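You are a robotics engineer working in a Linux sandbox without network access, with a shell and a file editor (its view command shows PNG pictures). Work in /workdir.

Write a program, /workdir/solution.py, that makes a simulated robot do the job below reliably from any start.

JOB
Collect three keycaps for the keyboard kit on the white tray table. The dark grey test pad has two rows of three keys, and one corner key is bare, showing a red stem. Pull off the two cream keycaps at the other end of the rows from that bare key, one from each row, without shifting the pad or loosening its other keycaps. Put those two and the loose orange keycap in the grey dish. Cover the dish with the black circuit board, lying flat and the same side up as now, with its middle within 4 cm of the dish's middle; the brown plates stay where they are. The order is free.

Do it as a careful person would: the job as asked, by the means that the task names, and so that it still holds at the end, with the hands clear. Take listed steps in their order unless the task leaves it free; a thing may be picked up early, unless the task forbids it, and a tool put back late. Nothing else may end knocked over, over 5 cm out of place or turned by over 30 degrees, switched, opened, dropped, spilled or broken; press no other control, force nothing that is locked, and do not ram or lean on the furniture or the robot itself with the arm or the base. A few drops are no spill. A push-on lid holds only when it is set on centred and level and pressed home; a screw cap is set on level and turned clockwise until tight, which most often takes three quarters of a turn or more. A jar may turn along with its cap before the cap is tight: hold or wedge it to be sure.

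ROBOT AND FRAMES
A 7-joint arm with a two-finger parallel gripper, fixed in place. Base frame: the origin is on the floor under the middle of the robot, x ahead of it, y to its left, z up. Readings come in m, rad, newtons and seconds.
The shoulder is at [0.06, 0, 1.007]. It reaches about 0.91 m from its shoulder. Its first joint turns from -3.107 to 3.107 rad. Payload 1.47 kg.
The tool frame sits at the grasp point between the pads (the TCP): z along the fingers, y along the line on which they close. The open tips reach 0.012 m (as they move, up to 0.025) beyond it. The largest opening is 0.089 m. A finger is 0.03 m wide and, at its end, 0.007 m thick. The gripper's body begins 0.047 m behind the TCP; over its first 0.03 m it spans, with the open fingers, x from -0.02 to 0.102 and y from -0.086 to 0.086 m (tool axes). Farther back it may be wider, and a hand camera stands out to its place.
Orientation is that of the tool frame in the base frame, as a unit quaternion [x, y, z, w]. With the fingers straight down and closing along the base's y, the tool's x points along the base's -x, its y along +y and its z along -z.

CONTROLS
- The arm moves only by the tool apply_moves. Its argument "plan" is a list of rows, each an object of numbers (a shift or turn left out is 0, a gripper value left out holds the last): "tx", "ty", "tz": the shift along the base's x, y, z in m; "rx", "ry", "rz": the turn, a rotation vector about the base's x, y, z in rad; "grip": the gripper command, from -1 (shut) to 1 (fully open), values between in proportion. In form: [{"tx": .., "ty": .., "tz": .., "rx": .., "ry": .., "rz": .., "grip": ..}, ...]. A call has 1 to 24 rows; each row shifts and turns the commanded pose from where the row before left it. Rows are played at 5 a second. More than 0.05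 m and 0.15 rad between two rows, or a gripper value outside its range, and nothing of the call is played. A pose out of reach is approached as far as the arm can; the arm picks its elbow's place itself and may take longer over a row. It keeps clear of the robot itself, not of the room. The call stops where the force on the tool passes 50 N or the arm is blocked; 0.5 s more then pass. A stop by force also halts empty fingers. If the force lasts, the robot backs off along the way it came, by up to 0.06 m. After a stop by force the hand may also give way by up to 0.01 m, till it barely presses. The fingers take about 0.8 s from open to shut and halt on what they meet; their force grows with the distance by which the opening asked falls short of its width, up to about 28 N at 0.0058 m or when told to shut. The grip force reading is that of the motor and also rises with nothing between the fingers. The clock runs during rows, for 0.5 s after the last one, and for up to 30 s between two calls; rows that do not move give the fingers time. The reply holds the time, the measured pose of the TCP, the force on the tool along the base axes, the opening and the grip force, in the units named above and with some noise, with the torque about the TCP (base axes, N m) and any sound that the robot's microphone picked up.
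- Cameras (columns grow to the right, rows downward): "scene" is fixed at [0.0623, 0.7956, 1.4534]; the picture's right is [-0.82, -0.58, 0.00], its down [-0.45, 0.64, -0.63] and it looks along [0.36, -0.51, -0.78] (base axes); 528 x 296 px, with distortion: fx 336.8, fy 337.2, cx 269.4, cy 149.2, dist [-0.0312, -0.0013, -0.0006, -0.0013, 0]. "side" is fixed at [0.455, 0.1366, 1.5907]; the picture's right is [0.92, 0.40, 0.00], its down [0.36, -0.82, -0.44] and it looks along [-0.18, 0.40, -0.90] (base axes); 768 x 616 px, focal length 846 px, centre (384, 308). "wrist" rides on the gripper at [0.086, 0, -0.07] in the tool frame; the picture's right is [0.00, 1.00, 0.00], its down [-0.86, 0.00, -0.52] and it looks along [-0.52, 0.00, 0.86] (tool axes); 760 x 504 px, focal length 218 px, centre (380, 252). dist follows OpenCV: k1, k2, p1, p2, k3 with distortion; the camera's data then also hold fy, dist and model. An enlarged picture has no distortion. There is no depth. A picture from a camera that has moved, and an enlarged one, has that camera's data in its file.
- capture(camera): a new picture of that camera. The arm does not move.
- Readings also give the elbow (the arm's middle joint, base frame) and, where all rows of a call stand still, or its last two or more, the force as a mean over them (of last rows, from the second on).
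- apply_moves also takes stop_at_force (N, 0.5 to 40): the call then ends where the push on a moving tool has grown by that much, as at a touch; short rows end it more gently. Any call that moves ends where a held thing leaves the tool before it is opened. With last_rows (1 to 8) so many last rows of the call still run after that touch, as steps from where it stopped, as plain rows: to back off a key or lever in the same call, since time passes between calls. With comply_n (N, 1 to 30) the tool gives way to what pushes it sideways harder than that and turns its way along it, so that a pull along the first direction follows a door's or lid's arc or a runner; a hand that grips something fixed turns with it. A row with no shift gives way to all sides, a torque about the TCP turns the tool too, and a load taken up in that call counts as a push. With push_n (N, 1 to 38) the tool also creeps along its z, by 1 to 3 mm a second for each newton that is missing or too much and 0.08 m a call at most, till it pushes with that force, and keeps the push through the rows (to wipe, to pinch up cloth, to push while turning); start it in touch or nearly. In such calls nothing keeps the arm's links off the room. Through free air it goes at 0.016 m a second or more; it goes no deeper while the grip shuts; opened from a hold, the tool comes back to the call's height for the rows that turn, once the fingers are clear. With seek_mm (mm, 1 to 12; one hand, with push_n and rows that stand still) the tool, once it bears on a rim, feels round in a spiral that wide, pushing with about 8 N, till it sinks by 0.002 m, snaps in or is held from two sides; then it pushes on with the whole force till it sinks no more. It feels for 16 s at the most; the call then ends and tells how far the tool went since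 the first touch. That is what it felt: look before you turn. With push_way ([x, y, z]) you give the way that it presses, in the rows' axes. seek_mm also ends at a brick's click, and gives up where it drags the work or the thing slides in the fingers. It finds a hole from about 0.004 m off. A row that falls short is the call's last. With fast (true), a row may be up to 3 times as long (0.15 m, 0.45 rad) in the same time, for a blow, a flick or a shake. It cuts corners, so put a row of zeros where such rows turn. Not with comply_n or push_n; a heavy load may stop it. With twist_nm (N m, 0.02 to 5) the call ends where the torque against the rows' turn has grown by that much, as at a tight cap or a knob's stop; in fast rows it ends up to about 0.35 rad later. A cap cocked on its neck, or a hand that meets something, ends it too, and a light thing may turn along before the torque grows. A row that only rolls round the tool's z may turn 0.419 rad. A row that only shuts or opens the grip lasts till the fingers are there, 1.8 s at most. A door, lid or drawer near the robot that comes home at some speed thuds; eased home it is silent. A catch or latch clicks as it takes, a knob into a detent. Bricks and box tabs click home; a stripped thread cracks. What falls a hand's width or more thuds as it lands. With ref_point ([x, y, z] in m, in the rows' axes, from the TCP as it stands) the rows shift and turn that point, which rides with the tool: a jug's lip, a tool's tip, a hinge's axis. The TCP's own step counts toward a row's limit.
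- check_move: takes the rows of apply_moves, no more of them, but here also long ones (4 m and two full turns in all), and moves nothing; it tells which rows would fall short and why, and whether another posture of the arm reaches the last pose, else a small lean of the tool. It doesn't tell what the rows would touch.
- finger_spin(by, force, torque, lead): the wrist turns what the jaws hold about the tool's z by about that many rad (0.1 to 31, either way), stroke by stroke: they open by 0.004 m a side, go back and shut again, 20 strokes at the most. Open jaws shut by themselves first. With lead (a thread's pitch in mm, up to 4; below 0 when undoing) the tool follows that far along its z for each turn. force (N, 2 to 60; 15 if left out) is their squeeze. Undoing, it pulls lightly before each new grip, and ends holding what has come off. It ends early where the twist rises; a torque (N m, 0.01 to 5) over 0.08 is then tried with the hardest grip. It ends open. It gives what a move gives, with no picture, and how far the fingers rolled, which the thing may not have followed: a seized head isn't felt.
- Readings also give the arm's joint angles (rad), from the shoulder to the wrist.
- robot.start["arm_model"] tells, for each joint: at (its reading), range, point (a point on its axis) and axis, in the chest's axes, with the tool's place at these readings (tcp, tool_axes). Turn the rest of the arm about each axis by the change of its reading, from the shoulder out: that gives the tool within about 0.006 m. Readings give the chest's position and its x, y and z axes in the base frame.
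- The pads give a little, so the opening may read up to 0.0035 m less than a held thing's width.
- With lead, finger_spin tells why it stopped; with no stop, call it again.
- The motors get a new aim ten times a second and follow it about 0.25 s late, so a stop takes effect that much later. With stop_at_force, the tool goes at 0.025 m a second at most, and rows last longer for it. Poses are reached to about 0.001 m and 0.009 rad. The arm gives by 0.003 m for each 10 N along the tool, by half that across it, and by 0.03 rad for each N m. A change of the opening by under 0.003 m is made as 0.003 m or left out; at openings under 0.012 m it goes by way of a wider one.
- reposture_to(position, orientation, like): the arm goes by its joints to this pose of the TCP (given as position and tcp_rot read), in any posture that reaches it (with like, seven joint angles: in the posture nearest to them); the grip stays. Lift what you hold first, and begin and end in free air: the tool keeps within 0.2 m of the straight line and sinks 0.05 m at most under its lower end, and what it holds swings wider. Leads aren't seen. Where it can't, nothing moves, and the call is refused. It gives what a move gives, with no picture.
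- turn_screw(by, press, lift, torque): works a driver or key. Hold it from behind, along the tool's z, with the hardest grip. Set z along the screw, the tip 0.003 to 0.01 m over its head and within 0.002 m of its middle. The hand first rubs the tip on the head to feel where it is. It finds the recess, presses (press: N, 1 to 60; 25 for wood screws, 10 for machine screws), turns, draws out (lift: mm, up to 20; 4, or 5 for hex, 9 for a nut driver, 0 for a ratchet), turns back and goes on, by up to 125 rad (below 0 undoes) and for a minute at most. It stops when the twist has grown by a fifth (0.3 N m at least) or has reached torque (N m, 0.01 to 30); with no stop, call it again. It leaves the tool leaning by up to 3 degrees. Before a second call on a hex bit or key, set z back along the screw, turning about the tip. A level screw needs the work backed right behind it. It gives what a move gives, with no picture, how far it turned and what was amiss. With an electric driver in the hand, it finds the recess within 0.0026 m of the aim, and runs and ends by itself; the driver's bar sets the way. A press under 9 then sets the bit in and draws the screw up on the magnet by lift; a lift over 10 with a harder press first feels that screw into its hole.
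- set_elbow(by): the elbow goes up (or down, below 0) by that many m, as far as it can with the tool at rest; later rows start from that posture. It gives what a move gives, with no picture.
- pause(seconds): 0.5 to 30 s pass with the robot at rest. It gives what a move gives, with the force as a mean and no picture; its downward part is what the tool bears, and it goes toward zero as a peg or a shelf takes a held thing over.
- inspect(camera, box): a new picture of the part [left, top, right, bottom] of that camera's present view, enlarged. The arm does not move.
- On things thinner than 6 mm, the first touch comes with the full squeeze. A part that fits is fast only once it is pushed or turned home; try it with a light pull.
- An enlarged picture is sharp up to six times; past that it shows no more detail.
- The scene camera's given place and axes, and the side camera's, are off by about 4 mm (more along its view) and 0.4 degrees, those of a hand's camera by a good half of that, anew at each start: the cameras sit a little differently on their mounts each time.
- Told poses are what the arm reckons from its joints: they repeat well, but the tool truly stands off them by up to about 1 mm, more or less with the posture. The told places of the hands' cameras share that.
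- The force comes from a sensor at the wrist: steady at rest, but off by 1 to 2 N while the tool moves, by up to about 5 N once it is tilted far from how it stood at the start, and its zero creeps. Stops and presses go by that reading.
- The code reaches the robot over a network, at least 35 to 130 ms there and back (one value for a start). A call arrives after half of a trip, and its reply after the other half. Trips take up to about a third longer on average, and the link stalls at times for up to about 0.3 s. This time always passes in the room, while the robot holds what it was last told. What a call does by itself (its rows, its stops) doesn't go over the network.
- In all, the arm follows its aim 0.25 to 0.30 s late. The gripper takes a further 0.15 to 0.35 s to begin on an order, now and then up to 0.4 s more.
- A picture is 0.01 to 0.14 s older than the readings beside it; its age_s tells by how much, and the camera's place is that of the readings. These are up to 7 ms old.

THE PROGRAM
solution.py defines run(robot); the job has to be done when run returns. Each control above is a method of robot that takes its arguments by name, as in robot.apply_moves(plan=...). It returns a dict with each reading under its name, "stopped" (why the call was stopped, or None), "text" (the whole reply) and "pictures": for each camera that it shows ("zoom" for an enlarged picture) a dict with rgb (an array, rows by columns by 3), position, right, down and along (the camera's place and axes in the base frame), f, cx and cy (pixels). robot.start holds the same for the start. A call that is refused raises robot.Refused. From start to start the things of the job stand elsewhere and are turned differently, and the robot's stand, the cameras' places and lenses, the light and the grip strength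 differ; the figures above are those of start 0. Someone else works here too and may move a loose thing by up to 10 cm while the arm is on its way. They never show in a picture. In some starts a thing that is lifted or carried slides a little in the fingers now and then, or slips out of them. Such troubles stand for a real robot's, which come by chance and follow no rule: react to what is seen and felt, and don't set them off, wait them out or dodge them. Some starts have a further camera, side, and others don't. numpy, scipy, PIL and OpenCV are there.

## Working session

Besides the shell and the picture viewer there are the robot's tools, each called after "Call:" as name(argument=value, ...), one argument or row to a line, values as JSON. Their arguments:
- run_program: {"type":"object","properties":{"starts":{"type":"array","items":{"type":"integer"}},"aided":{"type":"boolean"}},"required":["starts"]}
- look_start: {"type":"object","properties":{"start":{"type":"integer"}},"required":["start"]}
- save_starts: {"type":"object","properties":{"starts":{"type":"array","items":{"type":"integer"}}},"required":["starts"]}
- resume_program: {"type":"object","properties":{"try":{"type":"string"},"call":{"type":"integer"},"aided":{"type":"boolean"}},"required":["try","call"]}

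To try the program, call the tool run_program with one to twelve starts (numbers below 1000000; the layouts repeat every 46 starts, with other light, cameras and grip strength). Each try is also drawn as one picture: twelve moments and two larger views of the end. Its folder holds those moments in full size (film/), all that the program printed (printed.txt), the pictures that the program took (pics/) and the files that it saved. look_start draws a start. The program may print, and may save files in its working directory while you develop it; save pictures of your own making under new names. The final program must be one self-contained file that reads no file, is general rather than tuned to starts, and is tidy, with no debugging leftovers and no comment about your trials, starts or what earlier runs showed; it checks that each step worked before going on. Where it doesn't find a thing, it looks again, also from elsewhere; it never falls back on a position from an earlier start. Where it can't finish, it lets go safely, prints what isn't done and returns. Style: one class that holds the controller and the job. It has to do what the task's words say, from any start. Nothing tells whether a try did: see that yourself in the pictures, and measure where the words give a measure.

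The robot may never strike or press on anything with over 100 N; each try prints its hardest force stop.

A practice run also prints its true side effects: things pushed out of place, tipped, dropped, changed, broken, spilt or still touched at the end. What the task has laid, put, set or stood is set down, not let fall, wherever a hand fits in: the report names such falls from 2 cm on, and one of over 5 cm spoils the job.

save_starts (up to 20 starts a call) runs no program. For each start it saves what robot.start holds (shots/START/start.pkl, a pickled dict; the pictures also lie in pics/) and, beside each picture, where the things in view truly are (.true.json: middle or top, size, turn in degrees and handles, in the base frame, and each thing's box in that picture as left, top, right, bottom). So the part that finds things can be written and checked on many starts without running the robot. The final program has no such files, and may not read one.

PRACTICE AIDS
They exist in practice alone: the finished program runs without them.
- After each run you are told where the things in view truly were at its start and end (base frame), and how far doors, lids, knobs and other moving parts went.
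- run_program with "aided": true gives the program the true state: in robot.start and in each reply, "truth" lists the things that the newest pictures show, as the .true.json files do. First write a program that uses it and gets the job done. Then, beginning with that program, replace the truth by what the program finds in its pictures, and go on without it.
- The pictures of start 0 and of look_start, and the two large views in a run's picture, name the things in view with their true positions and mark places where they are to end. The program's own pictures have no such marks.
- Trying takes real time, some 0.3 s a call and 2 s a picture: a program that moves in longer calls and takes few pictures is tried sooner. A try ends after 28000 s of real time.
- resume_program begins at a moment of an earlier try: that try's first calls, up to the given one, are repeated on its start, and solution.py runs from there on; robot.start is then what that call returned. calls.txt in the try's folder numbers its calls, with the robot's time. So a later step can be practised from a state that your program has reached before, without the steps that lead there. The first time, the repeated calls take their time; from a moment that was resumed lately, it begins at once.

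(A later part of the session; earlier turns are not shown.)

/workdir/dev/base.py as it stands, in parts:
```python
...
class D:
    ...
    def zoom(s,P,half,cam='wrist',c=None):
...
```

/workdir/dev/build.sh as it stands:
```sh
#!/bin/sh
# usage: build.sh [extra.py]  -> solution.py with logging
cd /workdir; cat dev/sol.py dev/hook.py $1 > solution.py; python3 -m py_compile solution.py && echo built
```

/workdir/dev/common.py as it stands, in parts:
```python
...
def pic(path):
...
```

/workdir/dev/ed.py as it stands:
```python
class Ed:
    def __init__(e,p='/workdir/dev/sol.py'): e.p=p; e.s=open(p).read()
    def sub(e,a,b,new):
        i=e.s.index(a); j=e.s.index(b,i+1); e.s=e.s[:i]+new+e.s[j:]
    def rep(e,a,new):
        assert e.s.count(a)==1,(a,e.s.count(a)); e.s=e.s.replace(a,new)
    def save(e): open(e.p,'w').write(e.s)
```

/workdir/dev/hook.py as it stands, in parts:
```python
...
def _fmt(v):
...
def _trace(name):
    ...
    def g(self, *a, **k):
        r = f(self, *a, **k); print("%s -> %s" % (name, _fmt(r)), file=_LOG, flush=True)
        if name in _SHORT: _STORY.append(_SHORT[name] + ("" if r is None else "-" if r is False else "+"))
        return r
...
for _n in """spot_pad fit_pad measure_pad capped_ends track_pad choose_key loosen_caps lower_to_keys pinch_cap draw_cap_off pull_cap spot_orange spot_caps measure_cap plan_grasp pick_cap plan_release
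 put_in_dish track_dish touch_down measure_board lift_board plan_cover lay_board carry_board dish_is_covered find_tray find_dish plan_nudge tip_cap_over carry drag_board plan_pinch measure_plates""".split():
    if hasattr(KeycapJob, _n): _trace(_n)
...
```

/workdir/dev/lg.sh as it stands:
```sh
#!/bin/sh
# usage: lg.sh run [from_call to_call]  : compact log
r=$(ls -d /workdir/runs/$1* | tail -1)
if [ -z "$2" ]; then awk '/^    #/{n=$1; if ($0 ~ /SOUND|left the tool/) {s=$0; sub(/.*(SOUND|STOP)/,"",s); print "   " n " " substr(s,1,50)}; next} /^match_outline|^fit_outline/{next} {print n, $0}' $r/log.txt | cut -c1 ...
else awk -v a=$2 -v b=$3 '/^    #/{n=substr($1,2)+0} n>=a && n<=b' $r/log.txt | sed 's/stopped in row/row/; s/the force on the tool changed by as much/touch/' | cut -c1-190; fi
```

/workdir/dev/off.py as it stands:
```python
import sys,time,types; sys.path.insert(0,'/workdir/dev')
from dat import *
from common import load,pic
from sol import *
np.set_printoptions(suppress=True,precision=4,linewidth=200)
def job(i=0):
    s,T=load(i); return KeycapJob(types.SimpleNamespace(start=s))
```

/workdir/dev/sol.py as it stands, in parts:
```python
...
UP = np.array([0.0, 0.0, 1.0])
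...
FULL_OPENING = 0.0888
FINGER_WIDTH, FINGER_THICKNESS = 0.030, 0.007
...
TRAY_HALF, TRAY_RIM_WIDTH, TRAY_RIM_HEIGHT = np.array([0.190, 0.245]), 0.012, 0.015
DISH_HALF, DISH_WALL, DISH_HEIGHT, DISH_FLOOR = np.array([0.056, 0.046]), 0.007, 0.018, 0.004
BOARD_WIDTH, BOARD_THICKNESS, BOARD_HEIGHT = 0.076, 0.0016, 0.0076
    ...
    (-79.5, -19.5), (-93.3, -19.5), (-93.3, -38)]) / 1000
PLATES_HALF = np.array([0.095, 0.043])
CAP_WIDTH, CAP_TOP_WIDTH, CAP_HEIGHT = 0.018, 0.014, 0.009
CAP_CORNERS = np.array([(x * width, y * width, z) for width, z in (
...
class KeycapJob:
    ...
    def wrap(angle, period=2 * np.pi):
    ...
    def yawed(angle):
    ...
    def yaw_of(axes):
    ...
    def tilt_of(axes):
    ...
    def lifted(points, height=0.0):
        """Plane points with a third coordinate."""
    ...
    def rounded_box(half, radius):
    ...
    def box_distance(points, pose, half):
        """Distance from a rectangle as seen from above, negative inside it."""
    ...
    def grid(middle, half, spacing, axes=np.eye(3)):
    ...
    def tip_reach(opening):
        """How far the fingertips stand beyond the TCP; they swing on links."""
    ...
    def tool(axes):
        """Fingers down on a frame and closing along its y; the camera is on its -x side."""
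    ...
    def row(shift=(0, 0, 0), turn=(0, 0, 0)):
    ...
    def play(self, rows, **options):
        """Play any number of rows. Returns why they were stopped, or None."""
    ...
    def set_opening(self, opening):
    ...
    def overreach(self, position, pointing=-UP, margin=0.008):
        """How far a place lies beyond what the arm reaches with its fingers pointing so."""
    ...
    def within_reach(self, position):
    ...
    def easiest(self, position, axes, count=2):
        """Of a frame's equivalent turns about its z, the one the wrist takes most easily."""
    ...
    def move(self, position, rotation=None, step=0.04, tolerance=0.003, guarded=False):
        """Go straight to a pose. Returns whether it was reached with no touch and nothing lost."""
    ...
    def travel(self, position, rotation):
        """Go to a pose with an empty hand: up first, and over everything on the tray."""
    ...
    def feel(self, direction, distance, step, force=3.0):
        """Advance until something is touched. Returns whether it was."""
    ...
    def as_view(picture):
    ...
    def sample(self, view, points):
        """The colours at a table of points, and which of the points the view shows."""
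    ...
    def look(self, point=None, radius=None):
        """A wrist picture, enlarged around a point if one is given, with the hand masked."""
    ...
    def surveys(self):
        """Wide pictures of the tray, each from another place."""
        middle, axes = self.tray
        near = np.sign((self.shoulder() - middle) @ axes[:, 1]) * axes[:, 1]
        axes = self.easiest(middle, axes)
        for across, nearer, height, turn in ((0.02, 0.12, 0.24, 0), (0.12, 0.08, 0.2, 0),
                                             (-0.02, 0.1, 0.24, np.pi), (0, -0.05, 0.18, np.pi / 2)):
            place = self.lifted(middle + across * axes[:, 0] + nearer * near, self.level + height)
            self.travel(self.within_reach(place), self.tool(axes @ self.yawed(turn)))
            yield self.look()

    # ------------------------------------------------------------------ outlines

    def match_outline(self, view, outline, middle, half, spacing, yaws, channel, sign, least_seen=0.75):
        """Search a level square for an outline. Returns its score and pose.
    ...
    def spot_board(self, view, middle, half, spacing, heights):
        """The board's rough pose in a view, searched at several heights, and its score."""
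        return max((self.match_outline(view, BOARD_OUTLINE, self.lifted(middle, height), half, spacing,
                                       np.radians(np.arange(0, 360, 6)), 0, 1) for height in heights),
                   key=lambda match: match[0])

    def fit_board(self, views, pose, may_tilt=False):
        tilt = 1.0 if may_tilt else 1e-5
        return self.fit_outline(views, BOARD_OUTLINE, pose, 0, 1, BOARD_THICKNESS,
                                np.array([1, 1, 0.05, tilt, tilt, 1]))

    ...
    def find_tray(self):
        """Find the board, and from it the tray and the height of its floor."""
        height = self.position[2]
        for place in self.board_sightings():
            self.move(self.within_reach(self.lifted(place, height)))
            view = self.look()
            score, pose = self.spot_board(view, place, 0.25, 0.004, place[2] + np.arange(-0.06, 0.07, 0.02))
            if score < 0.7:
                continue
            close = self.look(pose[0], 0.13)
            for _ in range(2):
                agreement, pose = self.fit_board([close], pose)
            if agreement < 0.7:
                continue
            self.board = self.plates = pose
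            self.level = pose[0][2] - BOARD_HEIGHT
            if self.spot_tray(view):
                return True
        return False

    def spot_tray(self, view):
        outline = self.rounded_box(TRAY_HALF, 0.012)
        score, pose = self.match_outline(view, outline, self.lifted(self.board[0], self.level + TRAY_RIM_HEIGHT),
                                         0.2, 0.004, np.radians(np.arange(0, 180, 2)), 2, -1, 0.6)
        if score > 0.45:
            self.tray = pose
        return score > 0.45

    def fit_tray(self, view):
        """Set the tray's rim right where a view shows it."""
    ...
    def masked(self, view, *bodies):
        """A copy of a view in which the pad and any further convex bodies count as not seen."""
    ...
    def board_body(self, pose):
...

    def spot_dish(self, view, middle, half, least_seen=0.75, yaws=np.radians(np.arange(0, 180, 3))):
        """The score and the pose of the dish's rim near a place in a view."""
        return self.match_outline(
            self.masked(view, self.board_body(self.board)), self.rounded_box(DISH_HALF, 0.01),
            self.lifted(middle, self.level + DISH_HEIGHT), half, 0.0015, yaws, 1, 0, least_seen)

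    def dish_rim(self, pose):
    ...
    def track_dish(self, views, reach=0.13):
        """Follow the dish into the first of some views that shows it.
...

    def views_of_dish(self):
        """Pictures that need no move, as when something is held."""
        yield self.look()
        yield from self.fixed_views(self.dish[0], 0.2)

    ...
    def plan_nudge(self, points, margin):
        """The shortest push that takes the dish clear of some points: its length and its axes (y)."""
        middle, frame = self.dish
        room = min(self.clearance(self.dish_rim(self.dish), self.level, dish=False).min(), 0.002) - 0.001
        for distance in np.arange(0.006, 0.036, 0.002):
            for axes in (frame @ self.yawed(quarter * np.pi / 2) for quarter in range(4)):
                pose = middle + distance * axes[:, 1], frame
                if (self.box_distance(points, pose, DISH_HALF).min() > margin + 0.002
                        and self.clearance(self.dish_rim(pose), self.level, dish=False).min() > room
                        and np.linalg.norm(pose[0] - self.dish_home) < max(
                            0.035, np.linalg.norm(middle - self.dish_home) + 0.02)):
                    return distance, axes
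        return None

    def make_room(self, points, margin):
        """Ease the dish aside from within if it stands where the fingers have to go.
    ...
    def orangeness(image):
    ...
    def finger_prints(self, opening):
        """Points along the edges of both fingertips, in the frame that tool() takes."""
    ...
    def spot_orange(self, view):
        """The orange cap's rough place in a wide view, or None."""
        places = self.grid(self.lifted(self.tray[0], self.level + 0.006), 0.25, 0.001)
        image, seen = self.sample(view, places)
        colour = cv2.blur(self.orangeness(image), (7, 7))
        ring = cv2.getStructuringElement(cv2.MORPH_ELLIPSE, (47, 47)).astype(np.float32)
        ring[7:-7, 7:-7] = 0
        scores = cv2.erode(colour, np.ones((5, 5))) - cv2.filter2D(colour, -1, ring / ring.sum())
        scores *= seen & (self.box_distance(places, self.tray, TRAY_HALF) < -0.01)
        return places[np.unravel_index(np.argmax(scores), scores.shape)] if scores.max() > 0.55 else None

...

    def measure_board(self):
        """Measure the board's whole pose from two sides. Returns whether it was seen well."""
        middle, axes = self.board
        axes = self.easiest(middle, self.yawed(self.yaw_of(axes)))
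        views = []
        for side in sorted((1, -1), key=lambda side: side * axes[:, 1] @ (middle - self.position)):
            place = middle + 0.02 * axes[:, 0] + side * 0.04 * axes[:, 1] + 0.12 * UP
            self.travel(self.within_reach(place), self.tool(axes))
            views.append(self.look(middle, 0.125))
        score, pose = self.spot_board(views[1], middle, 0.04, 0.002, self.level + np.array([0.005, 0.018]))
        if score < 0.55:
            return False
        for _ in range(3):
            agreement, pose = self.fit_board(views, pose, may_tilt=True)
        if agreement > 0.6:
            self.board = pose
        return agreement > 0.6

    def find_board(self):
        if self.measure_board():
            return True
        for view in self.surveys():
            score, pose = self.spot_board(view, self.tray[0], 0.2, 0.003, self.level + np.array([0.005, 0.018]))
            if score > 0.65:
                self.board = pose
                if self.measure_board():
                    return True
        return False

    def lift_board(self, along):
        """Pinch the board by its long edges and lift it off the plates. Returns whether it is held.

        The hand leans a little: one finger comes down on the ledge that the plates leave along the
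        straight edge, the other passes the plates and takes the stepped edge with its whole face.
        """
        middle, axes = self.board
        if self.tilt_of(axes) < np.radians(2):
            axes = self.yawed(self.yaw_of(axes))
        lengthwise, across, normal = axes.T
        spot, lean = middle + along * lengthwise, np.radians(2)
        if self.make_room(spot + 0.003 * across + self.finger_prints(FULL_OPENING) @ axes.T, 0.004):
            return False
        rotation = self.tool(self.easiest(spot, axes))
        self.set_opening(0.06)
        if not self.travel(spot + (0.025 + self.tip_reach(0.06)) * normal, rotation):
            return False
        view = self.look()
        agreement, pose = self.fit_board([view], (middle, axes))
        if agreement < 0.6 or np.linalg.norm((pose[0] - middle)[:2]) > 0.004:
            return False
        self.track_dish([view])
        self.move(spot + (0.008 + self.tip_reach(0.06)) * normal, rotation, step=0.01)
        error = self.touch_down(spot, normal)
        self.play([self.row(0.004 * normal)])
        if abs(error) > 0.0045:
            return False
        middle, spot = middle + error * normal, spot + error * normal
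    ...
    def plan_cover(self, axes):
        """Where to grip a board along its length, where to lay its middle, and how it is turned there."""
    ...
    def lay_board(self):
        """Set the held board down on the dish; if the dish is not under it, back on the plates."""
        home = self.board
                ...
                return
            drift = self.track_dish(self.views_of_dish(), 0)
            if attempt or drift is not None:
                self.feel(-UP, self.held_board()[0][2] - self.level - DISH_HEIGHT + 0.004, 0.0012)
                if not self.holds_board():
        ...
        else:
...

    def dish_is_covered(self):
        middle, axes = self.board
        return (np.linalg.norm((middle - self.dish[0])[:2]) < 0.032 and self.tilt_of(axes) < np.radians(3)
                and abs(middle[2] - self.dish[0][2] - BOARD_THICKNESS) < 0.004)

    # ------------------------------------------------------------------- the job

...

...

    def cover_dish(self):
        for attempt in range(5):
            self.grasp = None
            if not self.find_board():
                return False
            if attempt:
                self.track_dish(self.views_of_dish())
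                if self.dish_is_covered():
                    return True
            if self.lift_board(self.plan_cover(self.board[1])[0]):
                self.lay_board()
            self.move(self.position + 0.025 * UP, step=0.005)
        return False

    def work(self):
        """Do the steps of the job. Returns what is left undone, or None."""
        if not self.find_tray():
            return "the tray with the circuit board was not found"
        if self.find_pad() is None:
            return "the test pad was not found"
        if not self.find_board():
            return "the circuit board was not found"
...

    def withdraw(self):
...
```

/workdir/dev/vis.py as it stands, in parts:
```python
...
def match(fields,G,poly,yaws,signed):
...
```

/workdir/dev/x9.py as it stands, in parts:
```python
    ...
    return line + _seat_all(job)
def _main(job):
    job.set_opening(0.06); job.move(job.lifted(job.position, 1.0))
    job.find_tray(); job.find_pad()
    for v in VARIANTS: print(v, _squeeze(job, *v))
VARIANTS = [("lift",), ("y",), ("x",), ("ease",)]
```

```bash
cd /workdir/dev && cat > e3.py <<'E'
from ed import Ed
e=Ed()
e.rep('''PLATES_HALF = np.array([0.095, 0.043])
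''','''PLATES_HALF, PLATES_HEIGHT = np.array([0.095, 0.043]), 0.006
PLATES_OUTLINE = np.array([(92.5, -41.5), (92.5, 22.3), (49.5, 22.3), (49.5, 42), (-68.5, 42),
                           (-68.5, 1.8), (-95.5, 1.8), (-95.5, -41.5)]) / 1000
''')
e.rep('''            yield self.look()

    # ------------------------------------------------------------------ outlines''','''            view = self.look()
            if self.spot_tray(view, middle, 0.04):
                self.fit_tray(view)
            yield view

    # ------------------------------------------------------------------ outlines''')
e.rep("            if self.spot_tray(view):\n","            if self.spot_tray(view, pose[0], 0.2):\n")
e.sub('''    def spot_tray(self, view):''','''        if score > 0.45:''','''    def spot_tray(self, view, middle, half):
        outline = self.rounded_box(TRAY_HALF, 0.012)
        score, pose = self.match_outline(view, outline, self.lifted(middle, self.level + TRAY_RIM_HEIGHT),
                                         half, 0.004, np.radians(np.arange(0, 180, 2)), 2, -1, 0.6)
''')
e.rep("(self.box_distance(places, self.tray, TRAY_HALF) < -0.01)\n                &","(self.box_distance(places, self.tray, TRAY_HALF) < -0.004)\n                &")
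e.rep("scores *= seen & (self.box_distance(places, self.tray, TRAY_HALF) < -0.01)","scores *= seen & (self.box_distance(places, self.tray, TRAY_HALF) < -0.008)")
e.rep('''                                       np.radians(np.arange(0, 360, 6)), 0, 1) for height in heights),
                   key=lambda match: match[0])
''','''                                       np.radians(np.arange(0, 360, 6)), 0, 1, 0.5 if self.dish else 0.75)
                    for height in heights), key=lambda match: match[0])
''')
e.rep('''    def spot_dish(self, view,''','''    def beside_dish(self, view):
        """A view without the dish, whose shade is as dark as the board."""
        if self.dish is None:
            return view
        rim = self.dish_rim(self.dish)
        return self.masked(view, np.vstack([rim + 0.002 * UP, rim - DISH_HEIGHT * UP]))

    def spot_dish(self, view,''')
e.rep('''    def views_of_dish(self):''','''    def dish_shows_under_board(self):
        middle, axes = self.dish
        return self.spot_dish(self.look(middle, 0.1), middle, 0.006, 0.2,
                              self.yaw_of(axes) + np.radians([-3, 0, 3]))[0] > 0.55

    def views_of_dish(self):''')
e.rep('''                if (self.box_distance(points, pose, DISH_HALF).min() > margin + 0.002
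''','''                if (self.box_distance(points, pose, DISH_HALF).min() > margin + 0.002
                        and self.overreach(pose[0] + 0.04 * axes[:, 1] + 0.035 * UP, margin=0.003) < 0
''')
e.sub('''    def measure_board(self):''','''    def lift_board''','''    def measure_board(self):
        """Measure the board's whole pose from two sides. Returns the last view, or None if unsure."""
        middle, axes = self.board
        axes = self.easiest(middle, self.yawed(self.yaw_of(axes)))
        views = []
        for side in sorted((1, -1), key=lambda side: side * axes[:, 1] @ (middle - self.position)):
            place = middle + 0.02 * axes[:, 0] + side * 0.04 * axes[:, 1] + 0.12 * UP
            self.travel(self.within_reach(place), self.tool(axes))
            views.append(self.look(middle, 0.135))
        whole, views = views[1], [self.beside_dish(view) for view in views]
        fits = []
        for view in views:
            score, pose = self.spot_board(view, middle, 0.04, 0.002, self.level + np.array([0.005, 0.018]))
            for _ in range(3):
                agreement, pose = self.fit_board(views, pose, may_tilt=True)
            colour = self.orangeness(self.sample(whole, self.grid(pose[0], 0.02, 0.002))[0])
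            fits.append((agreement * (score > 0.5 and np.median(colour) < 0.4), pose))
        agreement, pose = max(fits, key=lambda fit: fit[0])
        if agreement < 0.6:
            return None
        self.board = pose
        return whole

    def find_board(self):
        """Measure the board where it was, or else wherever it shows. Returns a view of it, or None."""
        view = self.measure_board()
        for wide in () if view else self.surveys():
            score, pose = self.spot_board(self.beside_dish(wide), self.tray[0], 0.2, 0.003,
                                          self.level + np.array([0.005, 0.018]))
            if score > 0.55:
                self.board = pose
            view = self.measure_board()
            if view:
                break
        return view

    def track_plates(self, view):
        """Follow the plates, which the fingers and the board drag a little."""
        view, (middle, axes) = self.masked(self.beside_dish(view), self.board_body(self.board)), self.plates
        score, pose = self.match_outline(view, PLATES_OUTLINE, self.lifted(middle, self.level + PLATES_HEIGHT), 0.02,
                                         0.001, self.yaw_of(axes) + np.radians(np.arange(-10, 11)), 2, 1, 0.3)
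        if score > 0.6:
            self.plates = pose

    def edge_overhangs(self, along):
        """Whether a finger finds room to go down beside the board's stepped edge."""
        middle, axes = self.board
        edge = middle + np.array([(along + x, BOARD_WIDTH / 2, 0) for x in (-0.015, 0, 0.015)]) @ axes.T
        ledge = self.box_distance(edge + 0.007 * axes[:, 1], self.plates, PLATES_HALF).min() < -0.001
        return edge[:, 2].min() > self.level + (PLATES_HEIGHT + 0.006 if ledge else 0.005)

    def drag_board(self):
        """Slide the board back into place on the plates under two lightly pressed fingertips."""
        middle, axes = self.board
        across = np.clip((self.plates[0] - middle) @ axes[:, 1], -0.02, 0.03)
        level = self.yawed(self.yaw_of(axes))
        turn = self.wrap(self.yaw_of(self.plates[1]) - self.yaw_of(axes), np.pi)
        spot = middle + across * axes[:, 1] + FINGER_WIDTH / 2 * abs(axes[2, 1]) * UP
        goal = self.plates[0] + self.yawed(turn) @ level @ (0, across + 0.01, 0)
        self.set_opening(0.05)
        if not self.travel(spot + (0.015 + self.tip_reach(0.05)) * UP,
                           self.tool(self.easiest(spot, level @ self.yawed(np.pi / 2)))):
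            return
        if self.feel(-UP, 0.021, 0.001, 2.0):
            shift = self.lifted(goal - spot)
            count = min(int(np.linalg.norm(shift) / 0.003 + abs(turn) / 0.05) + 1, 21)
            self.play([self.row()] * 3 + [self.row(shift / count, turn / count * UP)] * count, push_n=1.3)
            self.board = middle + shift, self.yawed(turn) @ level

''')
e.rep('''        agreement, pose = self.fit_board([view], (middle, axes))
''','''        agreement, pose = self.fit_board([self.beside_dish(view)], (middle, axes))
''')
e.rep('''        if self.make_room(spot + 0.003 * across + self.finger_prints(FULL_OPENING) @ axes.T, 0.004):
''','''        if middle[2] < self.level + DISH_HEIGHT - 0.004 and self.make_room(
                spot + 0.003 * across + self.finger_prints(FULL_OPENING) @ axes.T, 0.004):
''')
e.rep('''            drift = self.track_dish(self.views_of_dish(), 0)
            if attempt or drift is not None:
''','''            if attempt or self.dish_shows_under_board():
''')
e.sub('''    def dish_is_covered''','''    # ------------------------------------------------------------------- the job''','''    def dish_is_covered(self):
        middle, axes = self.board
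        return (np.linalg.norm((middle - self.dish[0])[:2]) < 0.035 and self.tilt_of(axes) < np.radians(5)
                and abs(middle[2] - self.dish[0][2] - BOARD_THICKNESS) < 0.005)

''')
e.sub('''    def cover_dish(self):''','''    def work(self):''','''    def cover_dish(self):
        """Lay the board on the dish. Returns whether it is then seen to lie there."""
        for attempt in range(9):
            self.grasp = None
            view = self.find_board()
            if view is None:
                return False
            if attempt:
                self.track_dish([view], 0.03)
                if self.dish_is_covered():
                    return True
                self.track_plates(view)
            along = self.plan_cover(self.board[1])[0]
            if not self.edge_overhangs(along):
                self.drag_board()
            elif self.lift_board(along):
                self.lay_board()
            self.move(self.position + 0.025 * UP, step=0.005)
        return False

''')
e.rep('''        if not self.find_board():
            return "the circuit board was not found"''','''        if self.find_board() is None:
            return "the circuit board was not found"''')
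e.save()
s=open('hook.py').read()
s=s.replace("drag_board plan_pinch measure_plates","drag_board edge_overhangs track_plates dish_shows_under_board fit_board").replace('''print("%s -> %s" % (name, _fmt(r)), file=_LOG, flush=True)
''','''print("%s -> %s" % (name, _fmt(r if name not in ("track_plates", "measure_board") else self.plates if name == "track_plates" else (r, self.board))), file=_LOG, flush=True)
''').replace(" fit_board","")
open('hook.py','w').write(s)
open('x9.py','w').write('''
def _main(job):
    import pickle
    state = pickle.loads(bytes.fromhex(_STATE)); job.__dict__.update(state); job.cover_dish(); job.withdraw(); print(job.dish_is_covered())
''')
E
python3 e3.py; cat > t3.py <<'E'
from off import *
import glob
for run,tr,d in (('051_start7',(0.461,0.506,0.759),(0.455,0.5,90)),('051_start10',(0.356,0.504,0.759),(0.353,0.5,89)),('051_start41',(0.362,0.509,0.759),(0.353,0.5,90)),('051_start26',(0.451,0.601,0.759),(0.444,0.601,90))):
    j=job(0); j.level=0.74; j.dish=(np.array([d[0],d[1],0.758]),j.yawed(np.radians(d[2])))
    W=[j.as_view(pic(f[:-4])) for f in sorted(glob.glob(f'/workdir/runs/{run}/pics/*zoom.png'))[-2:]]
    V=[j.beside_dish(v) for v in W]
    for v in V:
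        sc,p=j.spot_board(v,np.array(tr),0.04,0.002,j.level+np.array([0.005,0.018])); print(run,'%.2f'%sc,p[0],round(np.degrees(j.yaw_of(p[1]))),end=' | ')
        for _ in range(3): a,p=j.fit_board(V,p,True)
        print('%.2f'%a,p[0],round(np.degrees(j.yaw_of(p[1])),1),round(np.degrees(j.tilt_of(p[1])),1), 'col %.2f'%np.median(j.orangeness(j.sample(W[1], j.grid(p[0], 0.02, 0.002))[0])), 'plates %.2f'%np.median(j.orangeness(j.sample(W[1], j.grid(p[0]-[0.11,0,0.012], 0.02, 0.002))[0])))
    j.board=p
    print('   dish',[round(j.spot_dish(W[1],j.dish[0]+o,0.006,0.2,j.yaw_of(j.dish[1])+np.radians([-3,0,3]))[0],2) for o in ([0,0,0],[0.03,0,0],[-0.03,0,0],[0,0.03,0],[0,-0.04,0])])
E
python3 t3.py
```

```text
051_start7 0.76 [0.461 0.504 0.758] 90 | 0.88 [0.4603 0.5061 0.7598] 89.4 1.3 col -0.04 plates 0.58
051_start7 0.69 [0.461 0.506 0.758] 90 | 0.88 [0.4603 0.5061 0.7598] 89.4 1.4 col -0.04 plates 0.58
   dish [0.96, 0.21, 0.26, 0.68, 0.45]
051_start10 0.68 [0.344 0.494 0.758] 96 | 0.41 [0.3442 0.4944 0.7552] 95.1 11.5 col -0.29 plates 0.36
051_start10 0.65 [0.342 0.494 0.758] 96 | 0.41 [0.3442 0.4945 0.7552] 95.1 11.5 col -0.29 plates 0.36
   dish [0.91, 0.24, 0.47, 0.61, 0.6]
051_start41 0.73 [0.36  0.509 0.758] 90 | 0.94 [0.3593 0.5095 0.7584] 89.5 1.1 col 0.12 plates 0.58
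051_start41 0.72 [0.36  0.509 0.758] 90 | 0.94 [0.3593 0.5095 0.7584] 89.5 1.1 col 0.12 plates 0.58
   dish [0.95, 0.3, 0.36, 0.61, 0.38]
051_start26 0.80 [0.451 0.599 0.758] 90 | 0.94 [0.4486 0.5981 0.7614] 90.1 0.7 col -0.28 plates 0.36
051_start26 0.76 [0.449 0.601 0.758] 90 | 0.94 [0.4486 0.5981 0.7614] 90.1 0.7 col -0.28 plates 0.36
   dish [0.94, 0.04, 0.11, 0.63, 0.52]
```

```bash
cd /workdir/dev && cat > e4.py <<'E'
from ed import Ed
e=Ed()
e.rep("np.radians([-3, 0, 3]))[0] > 0.55","np.radians([-3, 0, 3]))[0] > 0.75")
e.rep("def spot_board(self, view, middle, half, spacing, heights):","def spot_board(self, view, middle, half, spacing, heights, yaws=np.radians(np.arange(0, 360, 4))):")
e.rep("np.radians(np.arange(0, 360, 6)), 0, 1, 0.5 if","yaws, 0, 1, 0.5 if")
e.rep('''        middle, axes = self.board
        axes = self.easiest(middle, self.yawed(self.yaw_of(axes)))
''','''        middle, yaw = self.board[0], self.yaw_of(self.board[1])
        axes = self.easiest(middle, self.yawed(yaw))
''')
e.rep('''            score, pose = self.spot_board(view, middle, 0.04, 0.002, self.level + np.array([0.005, 0.018]))
''','''            score, pose = self.spot_board(view, middle, 0.04, 0.002, self.level + np.array([0.006, 0.013, 0.02]),
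                                          yaw + np.radians(np.arange(-30, 31, 2)))
''')
e.rep('''            colour = self.orangeness(self.sample(whole, self.grid(pose[0], 0.02, 0.002))[0])
            fits.append((agreement * (score > 0.5 and np.median(colour) < 0.4), pose))
''','''            brownness = (np.median(self.orangeness(self.sample(whole, self.grid(pose[0], 0.02, 0.002))[0]))
                         - np.median(self.orangeness(whole["rgb"].astype(np.float32))))
            fits.append((agreement * (score > 0.5 and brownness < 0.25), pose))
''')
e.save()
E
python3 e4.py; cat > t3.py <<'E'
from off import *
import glob
for run,tr,d in (('051_start7',(0.461,0.506,0.759),(0.455,0.5,90)),('051_start10',(0.356,0.504,0.759),(0.353,0.5,89)),('051_start41',(0.362,0.509,0.759),(0.353,0.5,90)),('051_start26',(0.451,0.601,0.759),(0.444,0.601,90))):
    j=job(0); j.level=0.74; j.dish=(np.array([d[0],d[1],0.758]),j.yawed(np.radians(d[2])))
    W=[j.as_view(pic(f[:-4])) for f in sorted(glob.glob(f'/workdir/runs/{run}/pics/*zoom.png'))[-2:]]
    V=[j.beside_dish(v) for v in W]
    for v in V[:1]:
        sc,p=j.spot_board(v,np.array(tr),0.04,0.002,j.level+np.array([0.006,0.013,0.02]),np.radians(np.arange(61,121,2))); print(run,'%.2f'%sc,p[0],round(np.degrees(j.yaw_of(p[1]))),end=' | ')
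        for _ in range(3): a,p=j.fit_board(V,p,True)
        m=np.median(j.orangeness(W[1]['rgb'].astype(np.float32)))
        print('%.2f'%a,p[0],round(np.degrees(j.yaw_of(p[1])),1),round(np.degrees(j.tilt_of(p[1])),1), 'col %.2f'%(np.median(j.orangeness(j.sample(W[1], j.grid(p[0], 0.02, 0.002))[0]))-m), 'plates %.2f'%(np.median(j.orangeness(j.sample(W[1], j.grid(p[0]-[0.11,0,0.012], 0.02, 0.002))[0]))-m))
E
python3 t3.py; sh build.sh
```

```text
051_start7 0.72 [0.461 0.506 0.76 ] 89 | 0.88 [0.4603 0.5061 0.7598] 89.4 1.4 col -0.17 plates 0.45
051_start10 0.76 [0.354 0.502 0.76 ] 87 | 0.94 [0.3539 0.5023 0.7636] 87.6 1.0 col -0.20 plates 0.46
051_start41 0.78 [0.358 0.511 0.76 ] 89 | 0.94 [0.3593 0.5095 0.7584] 89.5 1.1 col -0.09 plates 0.36
051_start26 0.81 [0.449 0.599 0.76 ] 91 | 0.94 [0.4486 0.5981 0.7614] 90.1 0.7 col -0.11 plates 0.53
built
```

Call:
run_program(
  starts=[0,3,2,8,14,28],
  aided=true,
)

```text
start 0: the program ran to its end; ended at 337 s after 228 calls; force stops 0; side effects: none; picture: runs/052_start0/film.png
truly, at the start (base frame, m): keycap four middle [0.466, 0.493, 0.767], turned -78.0 degrees; test dish top [0.397, 0.504, 0.744], turned -93.0 degrees; keycap one middle [0.484, 0.497, 0.769], turned -78.0 degrees; orange keycap middle [0.349, 0.373, 0.744], turned 158.0 degrees; black circuit board middle [0.286, 0.518, 0.747], turned -90.0 degrees; grey test dish middle [0.397, 0.504, 0.749], turned -93.0 degrees; six-key test pad middle [0.505, 0.482, 0.757], turned -78.0 degrees; test key six middle [0.474, 0.456, 0.763], slid to -0.0 (shut 0.0, open 0.004); keycap three middle [0.492, 0.46, 0.769], turned -78.0 degrees; keycap five middle [0.47, 0.474, 0.767], turned -78.0 degrees; keycap two middle [0.488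, 0.478, 0.769], turned -78.0 degrees; striped scarf middle [0.706, 0.171, 0.776]; brown stepped plate middle [0.286, 0.516, 0.744], turned -90.0 degrees
truly, at the end (base frame, m): keycap four middle [0.398, 0.473, 0.748], turned -93.0 degrees; test dish top [0.392, 0.504, 0.744], turned -94.0 degrees; keycap one middle [0.401, 0.501, 0.748], turned -93.0 degrees; orange keycap middle [0.387, 0.523, 0.748], turned 177.0 degrees; black circuit board middle [0.396, 0.509, 0.759], turned -97.0 degrees; grey test dish middle [0.392, 0.504, 0.749], turned -94.0 degrees; six-key test pad middle [0.509, 0.483, 0.757], turned -78.0 degrees; keycap five middle [0.473, 0.475, 0.767], turned -78.0 degrees; keycap two middle [0.492, 0.479, 0.769], turned -78.0 degrees; test key four middle [0.469, 0.494, 0.763], slid to -0.0 (shut 0.0, open 0.004); keycap three middle [0.496, 0.46, 0.769], turned -78.0 degrees; test key one middle [0.488, 0.498, 0.765], slid to -0.0 (shut 0.0, open 0.004); test key six middle [0.478, 0.456, 0.763], slid to -0.0 (shut 0.0, open 0.004); six-key test pad cord middle [0.549, 0.537, 0.752]; brown stepped plate middle [0.29, 0.518, 0.744], turned -90.0 degrees; brown stepped plate middle [0.29, 0.518, 0.741], turned -90.0 degrees
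truly, parts that move: test key six slides from 0 (shut) to 4 (open) mm: -0 at the start, -0 to -0 on the way, -0 at the end; test key four slides from 0 (shut) to 4 (open) mm: -0 at the start, -0 to -0 on the way, -0 at the end; test key one slides from 0 (shut) to 4 (open) mm: -0 at the start, -0 to -0 on the way, -0 at the end
Done.
pad+ nudge+ loosen loosen loosen pull+ put+ loosen pull+ put+ pick+ put+ lift+ lay
t=337 calls=228 level=0.7400

start 3: the program ran to its end; ended at 462 s after 280 calls; force stops 0; side effects: none; picture: runs/052_start3/film.png
truly, at the start (base frame, m): keycap four middle [0.551, 0.465, 0.765], turned 0.0 degrees; test dish top [0.455, 0.55, 0.744], turned -90.0 degrees; keycap one middle [0.551, 0.484, 0.765], turned 0.0 degrees; orange keycap middle [0.493, 0.442, 0.744], turned 58.0 degrees; black circuit board middle [0.337, 0.568, 0.747], turned -90.0 degrees; grey test dish middle [0.455, 0.55, 0.749], turned -90.0 degrees; six-key test pad middle [0.57, 0.5, 0.751], turned 0.0 degrees; kitchen scale middle [0.07, 0.43, 0.749], turned -90.0 degrees; kitchen scale tare button middle [-0.016, 0.375, 0.759], slid to -0.0 (shut 0.0, open 0.002); brown stepped plate middle [0.336, 0.566, 0.744], turned -90.0 degrees; brown stepped plate middle [0.336, 0.566, 0.741], turned -90.0 degrees; black probe middle [0.057, 0.626, 0.745], turned 0.0 degrees; sponge middle [-0.15, 0.375, 0.756]; red probe middle [0.057, 0.671, 0.745], turned -1.0 degrees; audio jack middle [0.293, 0.707, 0.743], turned -97.0 degrees; reset switch middle [0.285, 0.715, 0.743], turned -114.0 degrees
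truly, at the end (base frame, m): keycap four middle [0.478, 0.568, 0.748], turned 0.0 degrees; test dish top [0.455, 0.55, 0.744], turned -90.0 degrees; keycap one middle [0.461, 0.529, 0.748], turned 0.0 degrees; orange keycap middle [0.452, 0.571, 0.748], turned 0.0 degrees; black circuit board middle [0.331, 0.57, 0.747], turned -96.0 degrees; grey test dish middle [0.455, 0.55, 0.749], turned -90.0 degrees; six-key test pad middle [0.569, 0.5, 0.751], turned 0.0 degrees; brown stepped plate middle [0.312, 0.571, 0.744], turned -94.0 degrees; brown stepped plate middle [0.312, 0.571, 0.741], turned -94.0 degrees; audio jack middle [0.293, 0.707, 0.743], turned -97.0 degrees; narrow red and cream diode strip middle [0.334, 0.705, 0.742], turned -177.0 degrees; reset switch middle [0.285, 0.715, 0.743], turned -114.0 degrees; wide clear parts bag middle [0.336, 0.733, 0.743]; short light strip middle [0.282, 0.732, 0.741], turned -89.0 degrees; 12-way socket strip middle [0.285, 0.737, 0.742], turned -89.0 degrees; 12-way socket strip middle [0.298, 0.742, 0.742], turned -83.0 degrees
truly, parts that move: kitchen scale tare button slides from 0 (shut) to 2 (open) mm: -0 at the start, -0 to -0 on the way, -0 at the end; test key six slides from 0 (shut) to 4 (open) mm: -0 at the start, -0 to -0 on the way, -0 at the end; test key four slides from 0 (shut) to 4 (open) mm: -0 at the start, -0 to 1.1 on the way, -0 at the end; test key one slides from 0 (shut) to 4 (open) mm: -0 at the start, -0 to -0 on the way, -0 at the end
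Not done: the board does not lie flat on the middle of the dish.
pad+ loosen pull+ put+ pull+ put+ pick+ put- pick+ put+ lift+ lay drag drag drag drag drag drag drag drag
t=462 calls=280 level=0.7399

start 2: the program ran to its end; ended at 378 s after 247 calls; force stops 0; side effects: keycap was pushed out of place; keycap came off; picture: runs/052_start2/film.png
truly, at the start (base frame, m): keycap four middle [0.501, 0.415, 0.765], turned 0.0 degrees; test dish top [0.405, 0.5, 0.744], turned -90.0 degrees; keycap one middle [0.501, 0.434, 0.765], turned 0.0 degrees; orange keycap middle [0.409, 0.385, 0.744], turned -156.0 degrees; black circuit board middle [0.287, 0.518, 0.747], turned -90.0 degrees; grey test dish middle [0.405, 0.5, 0.749], turned -90.0 degrees; six-key test pad middle [0.52, 0.45, 0.751], turned 0.0 degrees; keycap five middle [0.52, 0.415, 0.765], turned 0.0 degrees; keycap two middle [0.52, 0.434, 0.765], turned 0.0 degrees; test key six middle [0.539, 0.415, 0.762], slid to -0.0 (shut 0.0, open 0.004); keycap three middle [0.539, 0.434, 0.765], turned 0.0 degrees; brown stepped plate middle [0.286, 0.516, 0.744], turned -90.0 degrees; brown stepped plate middle [0.286, 0.516, 0.741], turned -90.0 degrees; six-key test pad cord middle [0.53, 0.535, 0.766]; six-key test pad plug middle [0.52, 0.6, 0.761], turned 0.0 degrees; flat pin box middle [0.656, 0.418, 0.703], turned -110.0 degrees
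truly, at the end (base frame, m): keycap four middle [0.428, 0.518, 0.748], turned 0.0 degrees; test dish top [0.405, 0.5, 0.744], turned -90.0 degrees; keycap one middle [0.487, 0.419, 0.764], turned 4.0 degrees; orange keycap middle [0.416, 0.478, 0.748], turned -180.0 degrees; black circuit board middle [0.419, 0.508, 0.759], turned -92.0 degrees; grey test dish middle [0.405, 0.5, 0.749], turned -90.0 degrees; six-key test pad middle [0.518, 0.437, 0.751], turned 3.0 degrees; six-key test pad cord middle [0.524, 0.524, 0.766]; six-key test pad plug middle [0.517, 0.588, 0.761], turned -4.0 degrees; keycap three middle [0.379, 0.519, 0.748], turned 38.0 degrees; test key one middle [0.5, 0.42, 0.762], slid to -0.0 (shut 0.0, open 0.004); keycap two middle [0.519, 0.421, 0.765], turned 3.0 degrees; test key three middle [0.538, 0.422, 0.762], slid to -0.0 (shut 0.0, open 0.004); test key four middle [0.501, 0.401, 0.762], slid to -0.0 (shut 0.0, open 0.004); keycap five middle [0.52, 0.402, 0.765], turned 3.0 degrees; test key six middle [0.539, 0.403, 0.762], slid to -0.0 (shut 0.0, open 0.004)
truly, parts that move: test key six slides from 0 (shut) to 4 (open) mm: -0 at the start, -0 to 0.3 on the way, -0 at the end; test key four slides from 0 (shut) to 4 (open) mm: -0 at the start, -0 to 1.8 on the way, -0 at the end; test key one slides from 0 (shut) to 4 (open) mm: -0 at the start, -0 to -0 on the way, -0 at the end; test key three slides from 0 (shut) to 4 (open) mm: -0 at the start, -0 to -0 on the way, -0 at the end
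Done.
pad+ loosen pull+ put+ pull- pick+ put+ pick- pick+ put+ lift+ lay lift+ lay
t=378 calls=247 level=0.7402

start 8: the program ran to its end; ended at 292 s after 180 calls; force stops 0; side effects: none; picture: runs/052_start8/film.png
truly, at the start (base frame, m): keycap four middle [0.507, 0.411, 0.765], turned 85.0 degrees; test dish top [0.355, 0.5, 0.744], turned -90.0 degrees; keycap one middle [0.488, 0.413, 0.765], turned 85.0 degrees; orange keycap middle [0.324, 0.374, 0.744], turned 30.0 degrees; black circuit board middle [0.237, 0.518, 0.747], turned -90.0 degrees; grey test dish middle [0.355, 0.5, 0.749], turned -90.0 degrees; six-key test pad middle [0.474, 0.433, 0.751], turned 85.0 degrees; black probe middle [-0.043, 0.576, 0.745], turned 0.0 degrees; kitchen scale middle [-0.03, 0.38, 0.749], turned -90.0 degrees; red probe middle [-0.043, 0.621, 0.745], turned -1.0 degrees; kitchen scale tare button middle [-0.116, 0.325, 0.759], slid to -0.0 (shut 0.0, open 0.002); meter dial middle [-0.032, 0.72, 0.777], turned to 0.0 degrees (shut 0.0, open 100.0); green multimeter middle [-0.02, 0.72, 0.755], turned -90.0 degrees; red test lead middle [-0.172, 0.664, 0.743]; black test lead middle [-0.209, 0.657, 0.742]; sponge middle [-0.25, 0.325, 0.756]
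truly, at the end (base frame, m): keycap four middle [0.363, 0.53, 0.748], turned 90.0 degrees; test dish top [0.355, 0.5, 0.744], turned -90.0 degrees; keycap one middle [0.361, 0.483, 0.748], turned 90.0 degrees; orange keycap middle [0.343, 0.513, 0.748], turned 89.0 degrees; black circuit board middle [0.363, 0.504, 0.759], turned -92.0 degrees; grey test dish middle [0.355, 0.5, 0.749], turned -90.0 degrees; six-key test pad middle [0.476, 0.432, 0.751], turned 85.0 degrees; six-key test pad cord middle [0.436, 0.502, 0.758]; six-key test pad plug middle [0.47, 0.599, 0.761], turned -3.0 degrees; keycap three middle [0.494, 0.449, 0.765], turned 85.0 degrees; keycap two middle [0.492, 0.43, 0.765], turned 85.0 degrees; test key six middle [0.513, 0.448, 0.762], slid to -0.0 (shut 0.0, open 0.004); keycap five middle [0.511, 0.429, 0.765], turned 85.0 degrees; test key one middle [0.491, 0.411, 0.762], slid to -0.0 (shut 0.0, open 0.004); test key four middle [0.51, 0.41, 0.762], slid to -0.0 (shut 0.0, open 0.004); brown stepped plate middle [0.24, 0.518, 0.744], turned -90.0 degrees
truly, parts that move: kitchen scale tare button slides from 0 (shut) to 2 (open) mm: -0 at the start, -0 to -0 on the way, -0 at the end; meter dial turns from 0 (shut) to 100 (open) degrees: 0 at the start, 0 to 0 on the way, 0 at the end; test key six slides from 0 (shut) to 4 (open) mm: -0 at the start, -0 to -0 on the way, -0 at the end; test key one slides from 0 (shut) to 4 (open) mm: -0 at the start, -0 to 1.1 on the way, -0 at the end; test key four slides from 0 (shut) to 4 (open) mm: -0 at the start, -0 to -0 on the way, -0 at the end
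Done.
pad+ loosen pull+ put+ pull+ put+ pick+ put+ lift+ lay
t=292 calls=180 level=0.7407

start 14: the program ran to its end; ended at 508 s after 293 calls; force stops 0; side effects: none; picture: runs/052_start14/film.png
truly, at the start (base frame, m): keycap four middle [0.451, 0.415, 0.765], turned 0.0 degrees; test dish top [0.372, 0.582, 0.744], turned -88.0 degrees; keycap one middle [0.451, 0.434, 0.765], turned 0.0 degrees; orange keycap middle [0.37, 0.375, 0.744], turned -143.0 degrees; black circuit board middle [0.236, 0.518, 0.747], turned -90.0 degrees; grey test dish middle [0.372, 0.582, 0.749], turned -88.0 degrees; six-key test pad middle [0.47, 0.45, 0.751], turned 0.0 degrees; brown stepped plate middle [0.236, 0.516, 0.744], turned -90.0 degrees; brown stepped plate middle [0.236, 0.516, 0.741], turned -90.0 degrees; keycap two middle [0.47, 0.434, 0.765], turned 0.0 degrees; narrow red and cream diode strip middle [0.234, 0.655, 0.742], turned -177.0 degrees; keycap five middle [0.47, 0.415, 0.765], turned 0.0 degrees; audio jack middle [0.193, 0.657, 0.743], turned -97.0 degrees; six-key test pad cord middle [0.48, 0.535, 0.766]; keycap three middle [0.489, 0.434, 0.765], turned 0.0 degrees; reset switch middle [0.185, 0.665, 0.743], turned -114.0 degrees
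truly, at the end (base frame, m): keycap four middle [0.382, 0.609, 0.748], turned 0.0 degrees; test dish top [0.374, 0.587, 0.744], turned -89.0 degrees; keycap one middle [0.397, 0.571, 0.748], turned 0.0 degrees; orange keycap middle [0.343, 0.585, 0.748], turned -83.0 degrees; black circuit board middle [0.29, 0.544, 0.741], turned -91.0 degrees; grey test dish middle [0.374, 0.587, 0.749], turned -89.0 degrees; six-key test pad middle [0.469, 0.447, 0.751], turned 1.0 degrees; brown stepped plate middle [0.209, 0.503, 0.744], turned -92.0 degrees; brown stepped plate middle [0.209, 0.503, 0.741], turned -92.0 degrees; audio jack middle [0.193, 0.657, 0.743], turned -97.0 degrees; narrow red and cream diode strip middle [0.234, 0.655, 0.742], turned -177.0 degrees; reset switch middle [0.185, 0.665, 0.743], turned -114.0 degrees; short light strip middle [0.182, 0.682, 0.741], turned -89.0 degrees; wide clear parts bag middle [0.236, 0.683, 0.743]; 12-way socket strip middle [0.185, 0.687, 0.742], turned -89.0 degrees; 12-way socket strip middle [0.198, 0.692, 0.742], turned -83.0 degrees
truly, parts that move: test key six slides from 0 (shut) to 4 (open) mm: -0 at the start, -0 to -0 on the way, -0 at the end; test key one slides from 0 (shut) to 4 (open) mm: -0 at the start, -0 to 1 on the way, -0 at the end; test key four slides from 0 (shut) to 4 (open) mm: -0 at the start, -0 to -0 on the way, -0 at the end
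Not done: the board does not lie flat on the middle of the dish.
pad+ loosen pull+ put+ pull+ put- pick+ put- lift+ lay drag drag drag drag drag drag drag drag
t=508 calls=293 level=0.7401

start 28: the program ran to its end; ended at 313 s after 206 calls; force stops 0; side effects: none; picture: runs/052_start28/film.png
truly, at the start (base frame, m): keycap four middle [0.568, 0.459, 0.765], turned 89.0 degrees; test dish top [0.404, 0.5, 0.744], turned -90.0 degrees; keycap one middle [0.549, 0.459, 0.765], turned 89.0 degrees; orange keycap middle [0.457, 0.396, 0.744], turned 102.0 degrees; black circuit board middle [0.286, 0.518, 0.747], turned -90.0 degrees; grey test dish middle [0.404, 0.5, 0.749], turned -90.0 degrees; six-key test pad middle [0.533, 0.478, 0.751], turned 89.0 degrees; kitchen scale middle [0.02, 0.38, 0.749], turned -90.0 degrees; brown stepped plate middle [0.286, 0.516, 0.744], turned -90.0 degrees; brown stepped plate middle [0.286, 0.516, 0.741], turned -90.0 degrees; kitchen scale tare button middle [-0.066, 0.325, 0.759], slid to -0.0 (shut 0.0, open 0.002); six-key test pad cord middle [0.483, 0.518, 0.764]; keycap two middle [0.549, 0.478, 0.765], turned 89.0 degrees; keycap three middle [0.549, 0.497, 0.765], turned 89.0 degrees; audio jack middle [0.243, 0.657, 0.743], turned -97.0 degrees; narrow red and cream diode strip middle [0.284, 0.655, 0.742], turned -177.0 degrees
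truly, at the end (base frame, m): keycap four middle [0.414, 0.532, 0.748], turned 90.0 degrees; test dish top [0.404, 0.5, 0.744], turned -90.0 degrees; keycap one middle [0.412, 0.485, 0.748], turned 91.0 degrees; orange keycap middle [0.381, 0.513, 0.748], turned 90.0 degrees; black circuit board middle [0.411, 0.507, 0.759], turned -91.0 degrees; grey test dish middle [0.404, 0.5, 0.749], turned -90.0 degrees; six-key test pad middle [0.534, 0.477, 0.751], turned 90.0 degrees; six-key test pad cord middle [0.485, 0.516, 0.762]; six-key test pad plug middle [0.523, 0.598, 0.761], turned 0.0 degrees; keycap three middle [0.55, 0.496, 0.765], turned 90.0 degrees; keycap two middle [0.55, 0.477, 0.765], turned 90.0 degrees; test key one middle [0.55, 0.458, 0.762], slid to -0.0 (shut 0.0, open 0.004); keycap five middle [0.569, 0.477, 0.765], turned 90.0 degrees; test key six middle [0.569, 0.496, 0.762], slid to -0.0 (shut 0.0, open 0.004); test key four middle [0.569, 0.458, 0.762], slid to -0.0 (shut 0.0, open 0.004); brown stepped plate middle [0.291, 0.518, 0.744], turned -90.0 degrees
truly, parts that move: kitchen scale tare button slides from 0 (shut) to 2 (open) mm: -0 at the start, -0 to -0 on the way, -0 at the end; test key six slides from 0 (shut) to 4 (open) mm: -0 at the start, -0 to -0 on the way, -0 at the end; test key one slides from 0 (shut) to 4 (open) mm: -0 at the start, -0 to 1 on the way, -0 at the end; test key four slides from 0 (shut) to 4 (open) mm: -0 at the start, -0 to -0 on the way, -0 at the end
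Done.
pad- pad- pad+ loosen pull+ put+ pull+ put+ pick+ put+ lift+ lay
t=313 calls=206 level=0.7410
```

```bash
cd /workdir; sh dev/lg.sh 052_start2 | grep -v "TRUTH \(grey\|black\|brown\|orange\|keycap two\|keycap five\)" | sed -n 14,84p | cut -c1-150
```

```text
#52 measure_board -> (view,([0.2868, 0.5179, 0.7482],A(92.1,tilt 0.4)))
#57 touch_down -> 0.0002
#65 track_dish -> 0.0017
#65 spot_caps -> ()
#65 find_dish -> True
#68 track_pad -> True
#68 capped_ends -> ([-0.019, -0.0095],[-0.019, 0.0095])
#71 track_pad -> True
#74 lower_to_keys -> [0.5599, 0.4512, 0.757]
#76 touch_down -> 0.0002
   #77  pop, pop
#78       TRUTH keycap four ([0.569, 0.459, 0.765], 89.0, 2)
#78       TRUTH keycap one ([0.55, 0.459, 0.765], 90.0, 2)
#79       TRUTH keycap four ([0.569, 0.458, 0.767], 89.0, 3)
#79       TRUTH keycap one ([0.55, 0.458, 0.767], 90.0, 3)
#79       TRUTH six-key test pad ([0.534, 0.478, 0.753], 90.0, 2)
#80       TRUTH keycap four ([0.568, 0.458, 0.767], 90.0, 0)
#80       TRUTH keycap one ([0.55, 0.458, 0.767], 89.0, 0)
#80       TRUTH six-key test pad ([0.534, 0.478, 0.751], 90.0, 0)
#82 loosen_caps -> None
#86 track_pad -> True
#86 capped_ends -> ([-0.019, -0.0095],[-0.019, 0.0095])
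#86 choose_key -> [-0.019, 0.0095]
#89 track_pad -> True
#92 lower_to_keys -> [0.5522, 0.4505, 0.7658]
#94 touch_down -> -0.0007
#96       TRUTH keycap four ([0.569, 0.458, 0.765], 89.0, 1)
#96       TRUTH keycap one ([0.55, 0.458, 0.767], 89.0, 2)
#96 pinch_cap -> True
#97       TRUTH keycap four ([0.569, 0.458, 0.767], 89.0, 0)
#97       TRUTH keycap one ([0.552, 0.458, 0.771], 89.0, 2)
#99       TRUTH keycap one ([0.551, 0.458, 0.773], 89.0, 2)
#100 draw_cap_off -> True
#101       TRUTH keycap one ([0.552, 0.446, 0.784], 89.0, 2)
#102       TRUTH keycap one ([0.553, 0.447, 0.787], 90.0, 27)
#102 pull_cap -> True
#102 plan_release -> ([0.4125, 0.4767, 0.759],A(-92.0,tilt 0.0))
#103       TRUTH keycap one ([0.554, 0.446, 0.804], 90.0, 27)
#104       TRUTH keycap one ([0.414, 0.485, 0.803], 88.0, 26)
#104 carry -> True
#105 track_dish -> 0.0047
#106       TRUTH keycap one ([0.413, 0.485, 0.757], 88.0, 26)
#107       TRUTH keycap one ([0.413, 0.485, 0.753], 88.0, 26)
#107 touch_down -> 0.0029
#108       TRUTH keycap one ([0.412, 0.485, 0.748], 91.0, 0)
#109 put_in_dish -> True
#113 track_dish -> 0.0030
#113 spot_caps -> ((0.8802,[0.4119, 0.4875, 0.7495],A(0.0,tilt 180.0)))
#113 find_dish -> True
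#116 track_pad -> True
#116 capped_ends -> ([-0.019, -0.0095])
#116 choose_key -> [-0.019, -0.0095]
#119 track_pad -> True
#121 lower_to_keys -> [0.5696, 0.4506, 0.7655]
#123 pinch_cap -> True
#124       TRUTH keycap four ([0.569, 0.458, 0.771], 89.0, 0)
#126       TRUTH keycap four ([0.569, 0.458, 0.774], 89.0, 0)
#127 draw_cap_off -> True
#128       TRUTH keycap four ([0.569, 0.446, 0.784], 89.0, 0)
#128 pull_cap -> True
#128 plan_release -> ([0.4134, 0.525, 0.759],A(-90.0,tilt 0.0))
#129       TRUTH keycap four ([0.568, 0.446, 0.801], 89.0, 0)
#130       TRUTH keycap four ([0.413, 0.532, 0.8], 89.0, 0)
#130 carry -> True
#131 track_dish -> 0.0032
#132       TRUTH keycap four ([0.414, 0.532, 0.754], 89.0, 0)
#133       TRUTH keycap four ([0.414, 0.532, 0.749], 89.0, 0)
#133 touch_down -> 0.0017
#135 put_in_dish -> True
#139 track_dish -> 0.0032
#139 spot_caps -> ((0.8918,[0.4119, 0.4875, 0.7495],A(0.0,tilt 180.0)),(0.8520,[0.4149, 0.5325, 0.7495],A(85.0,tilt 180.0)))
```

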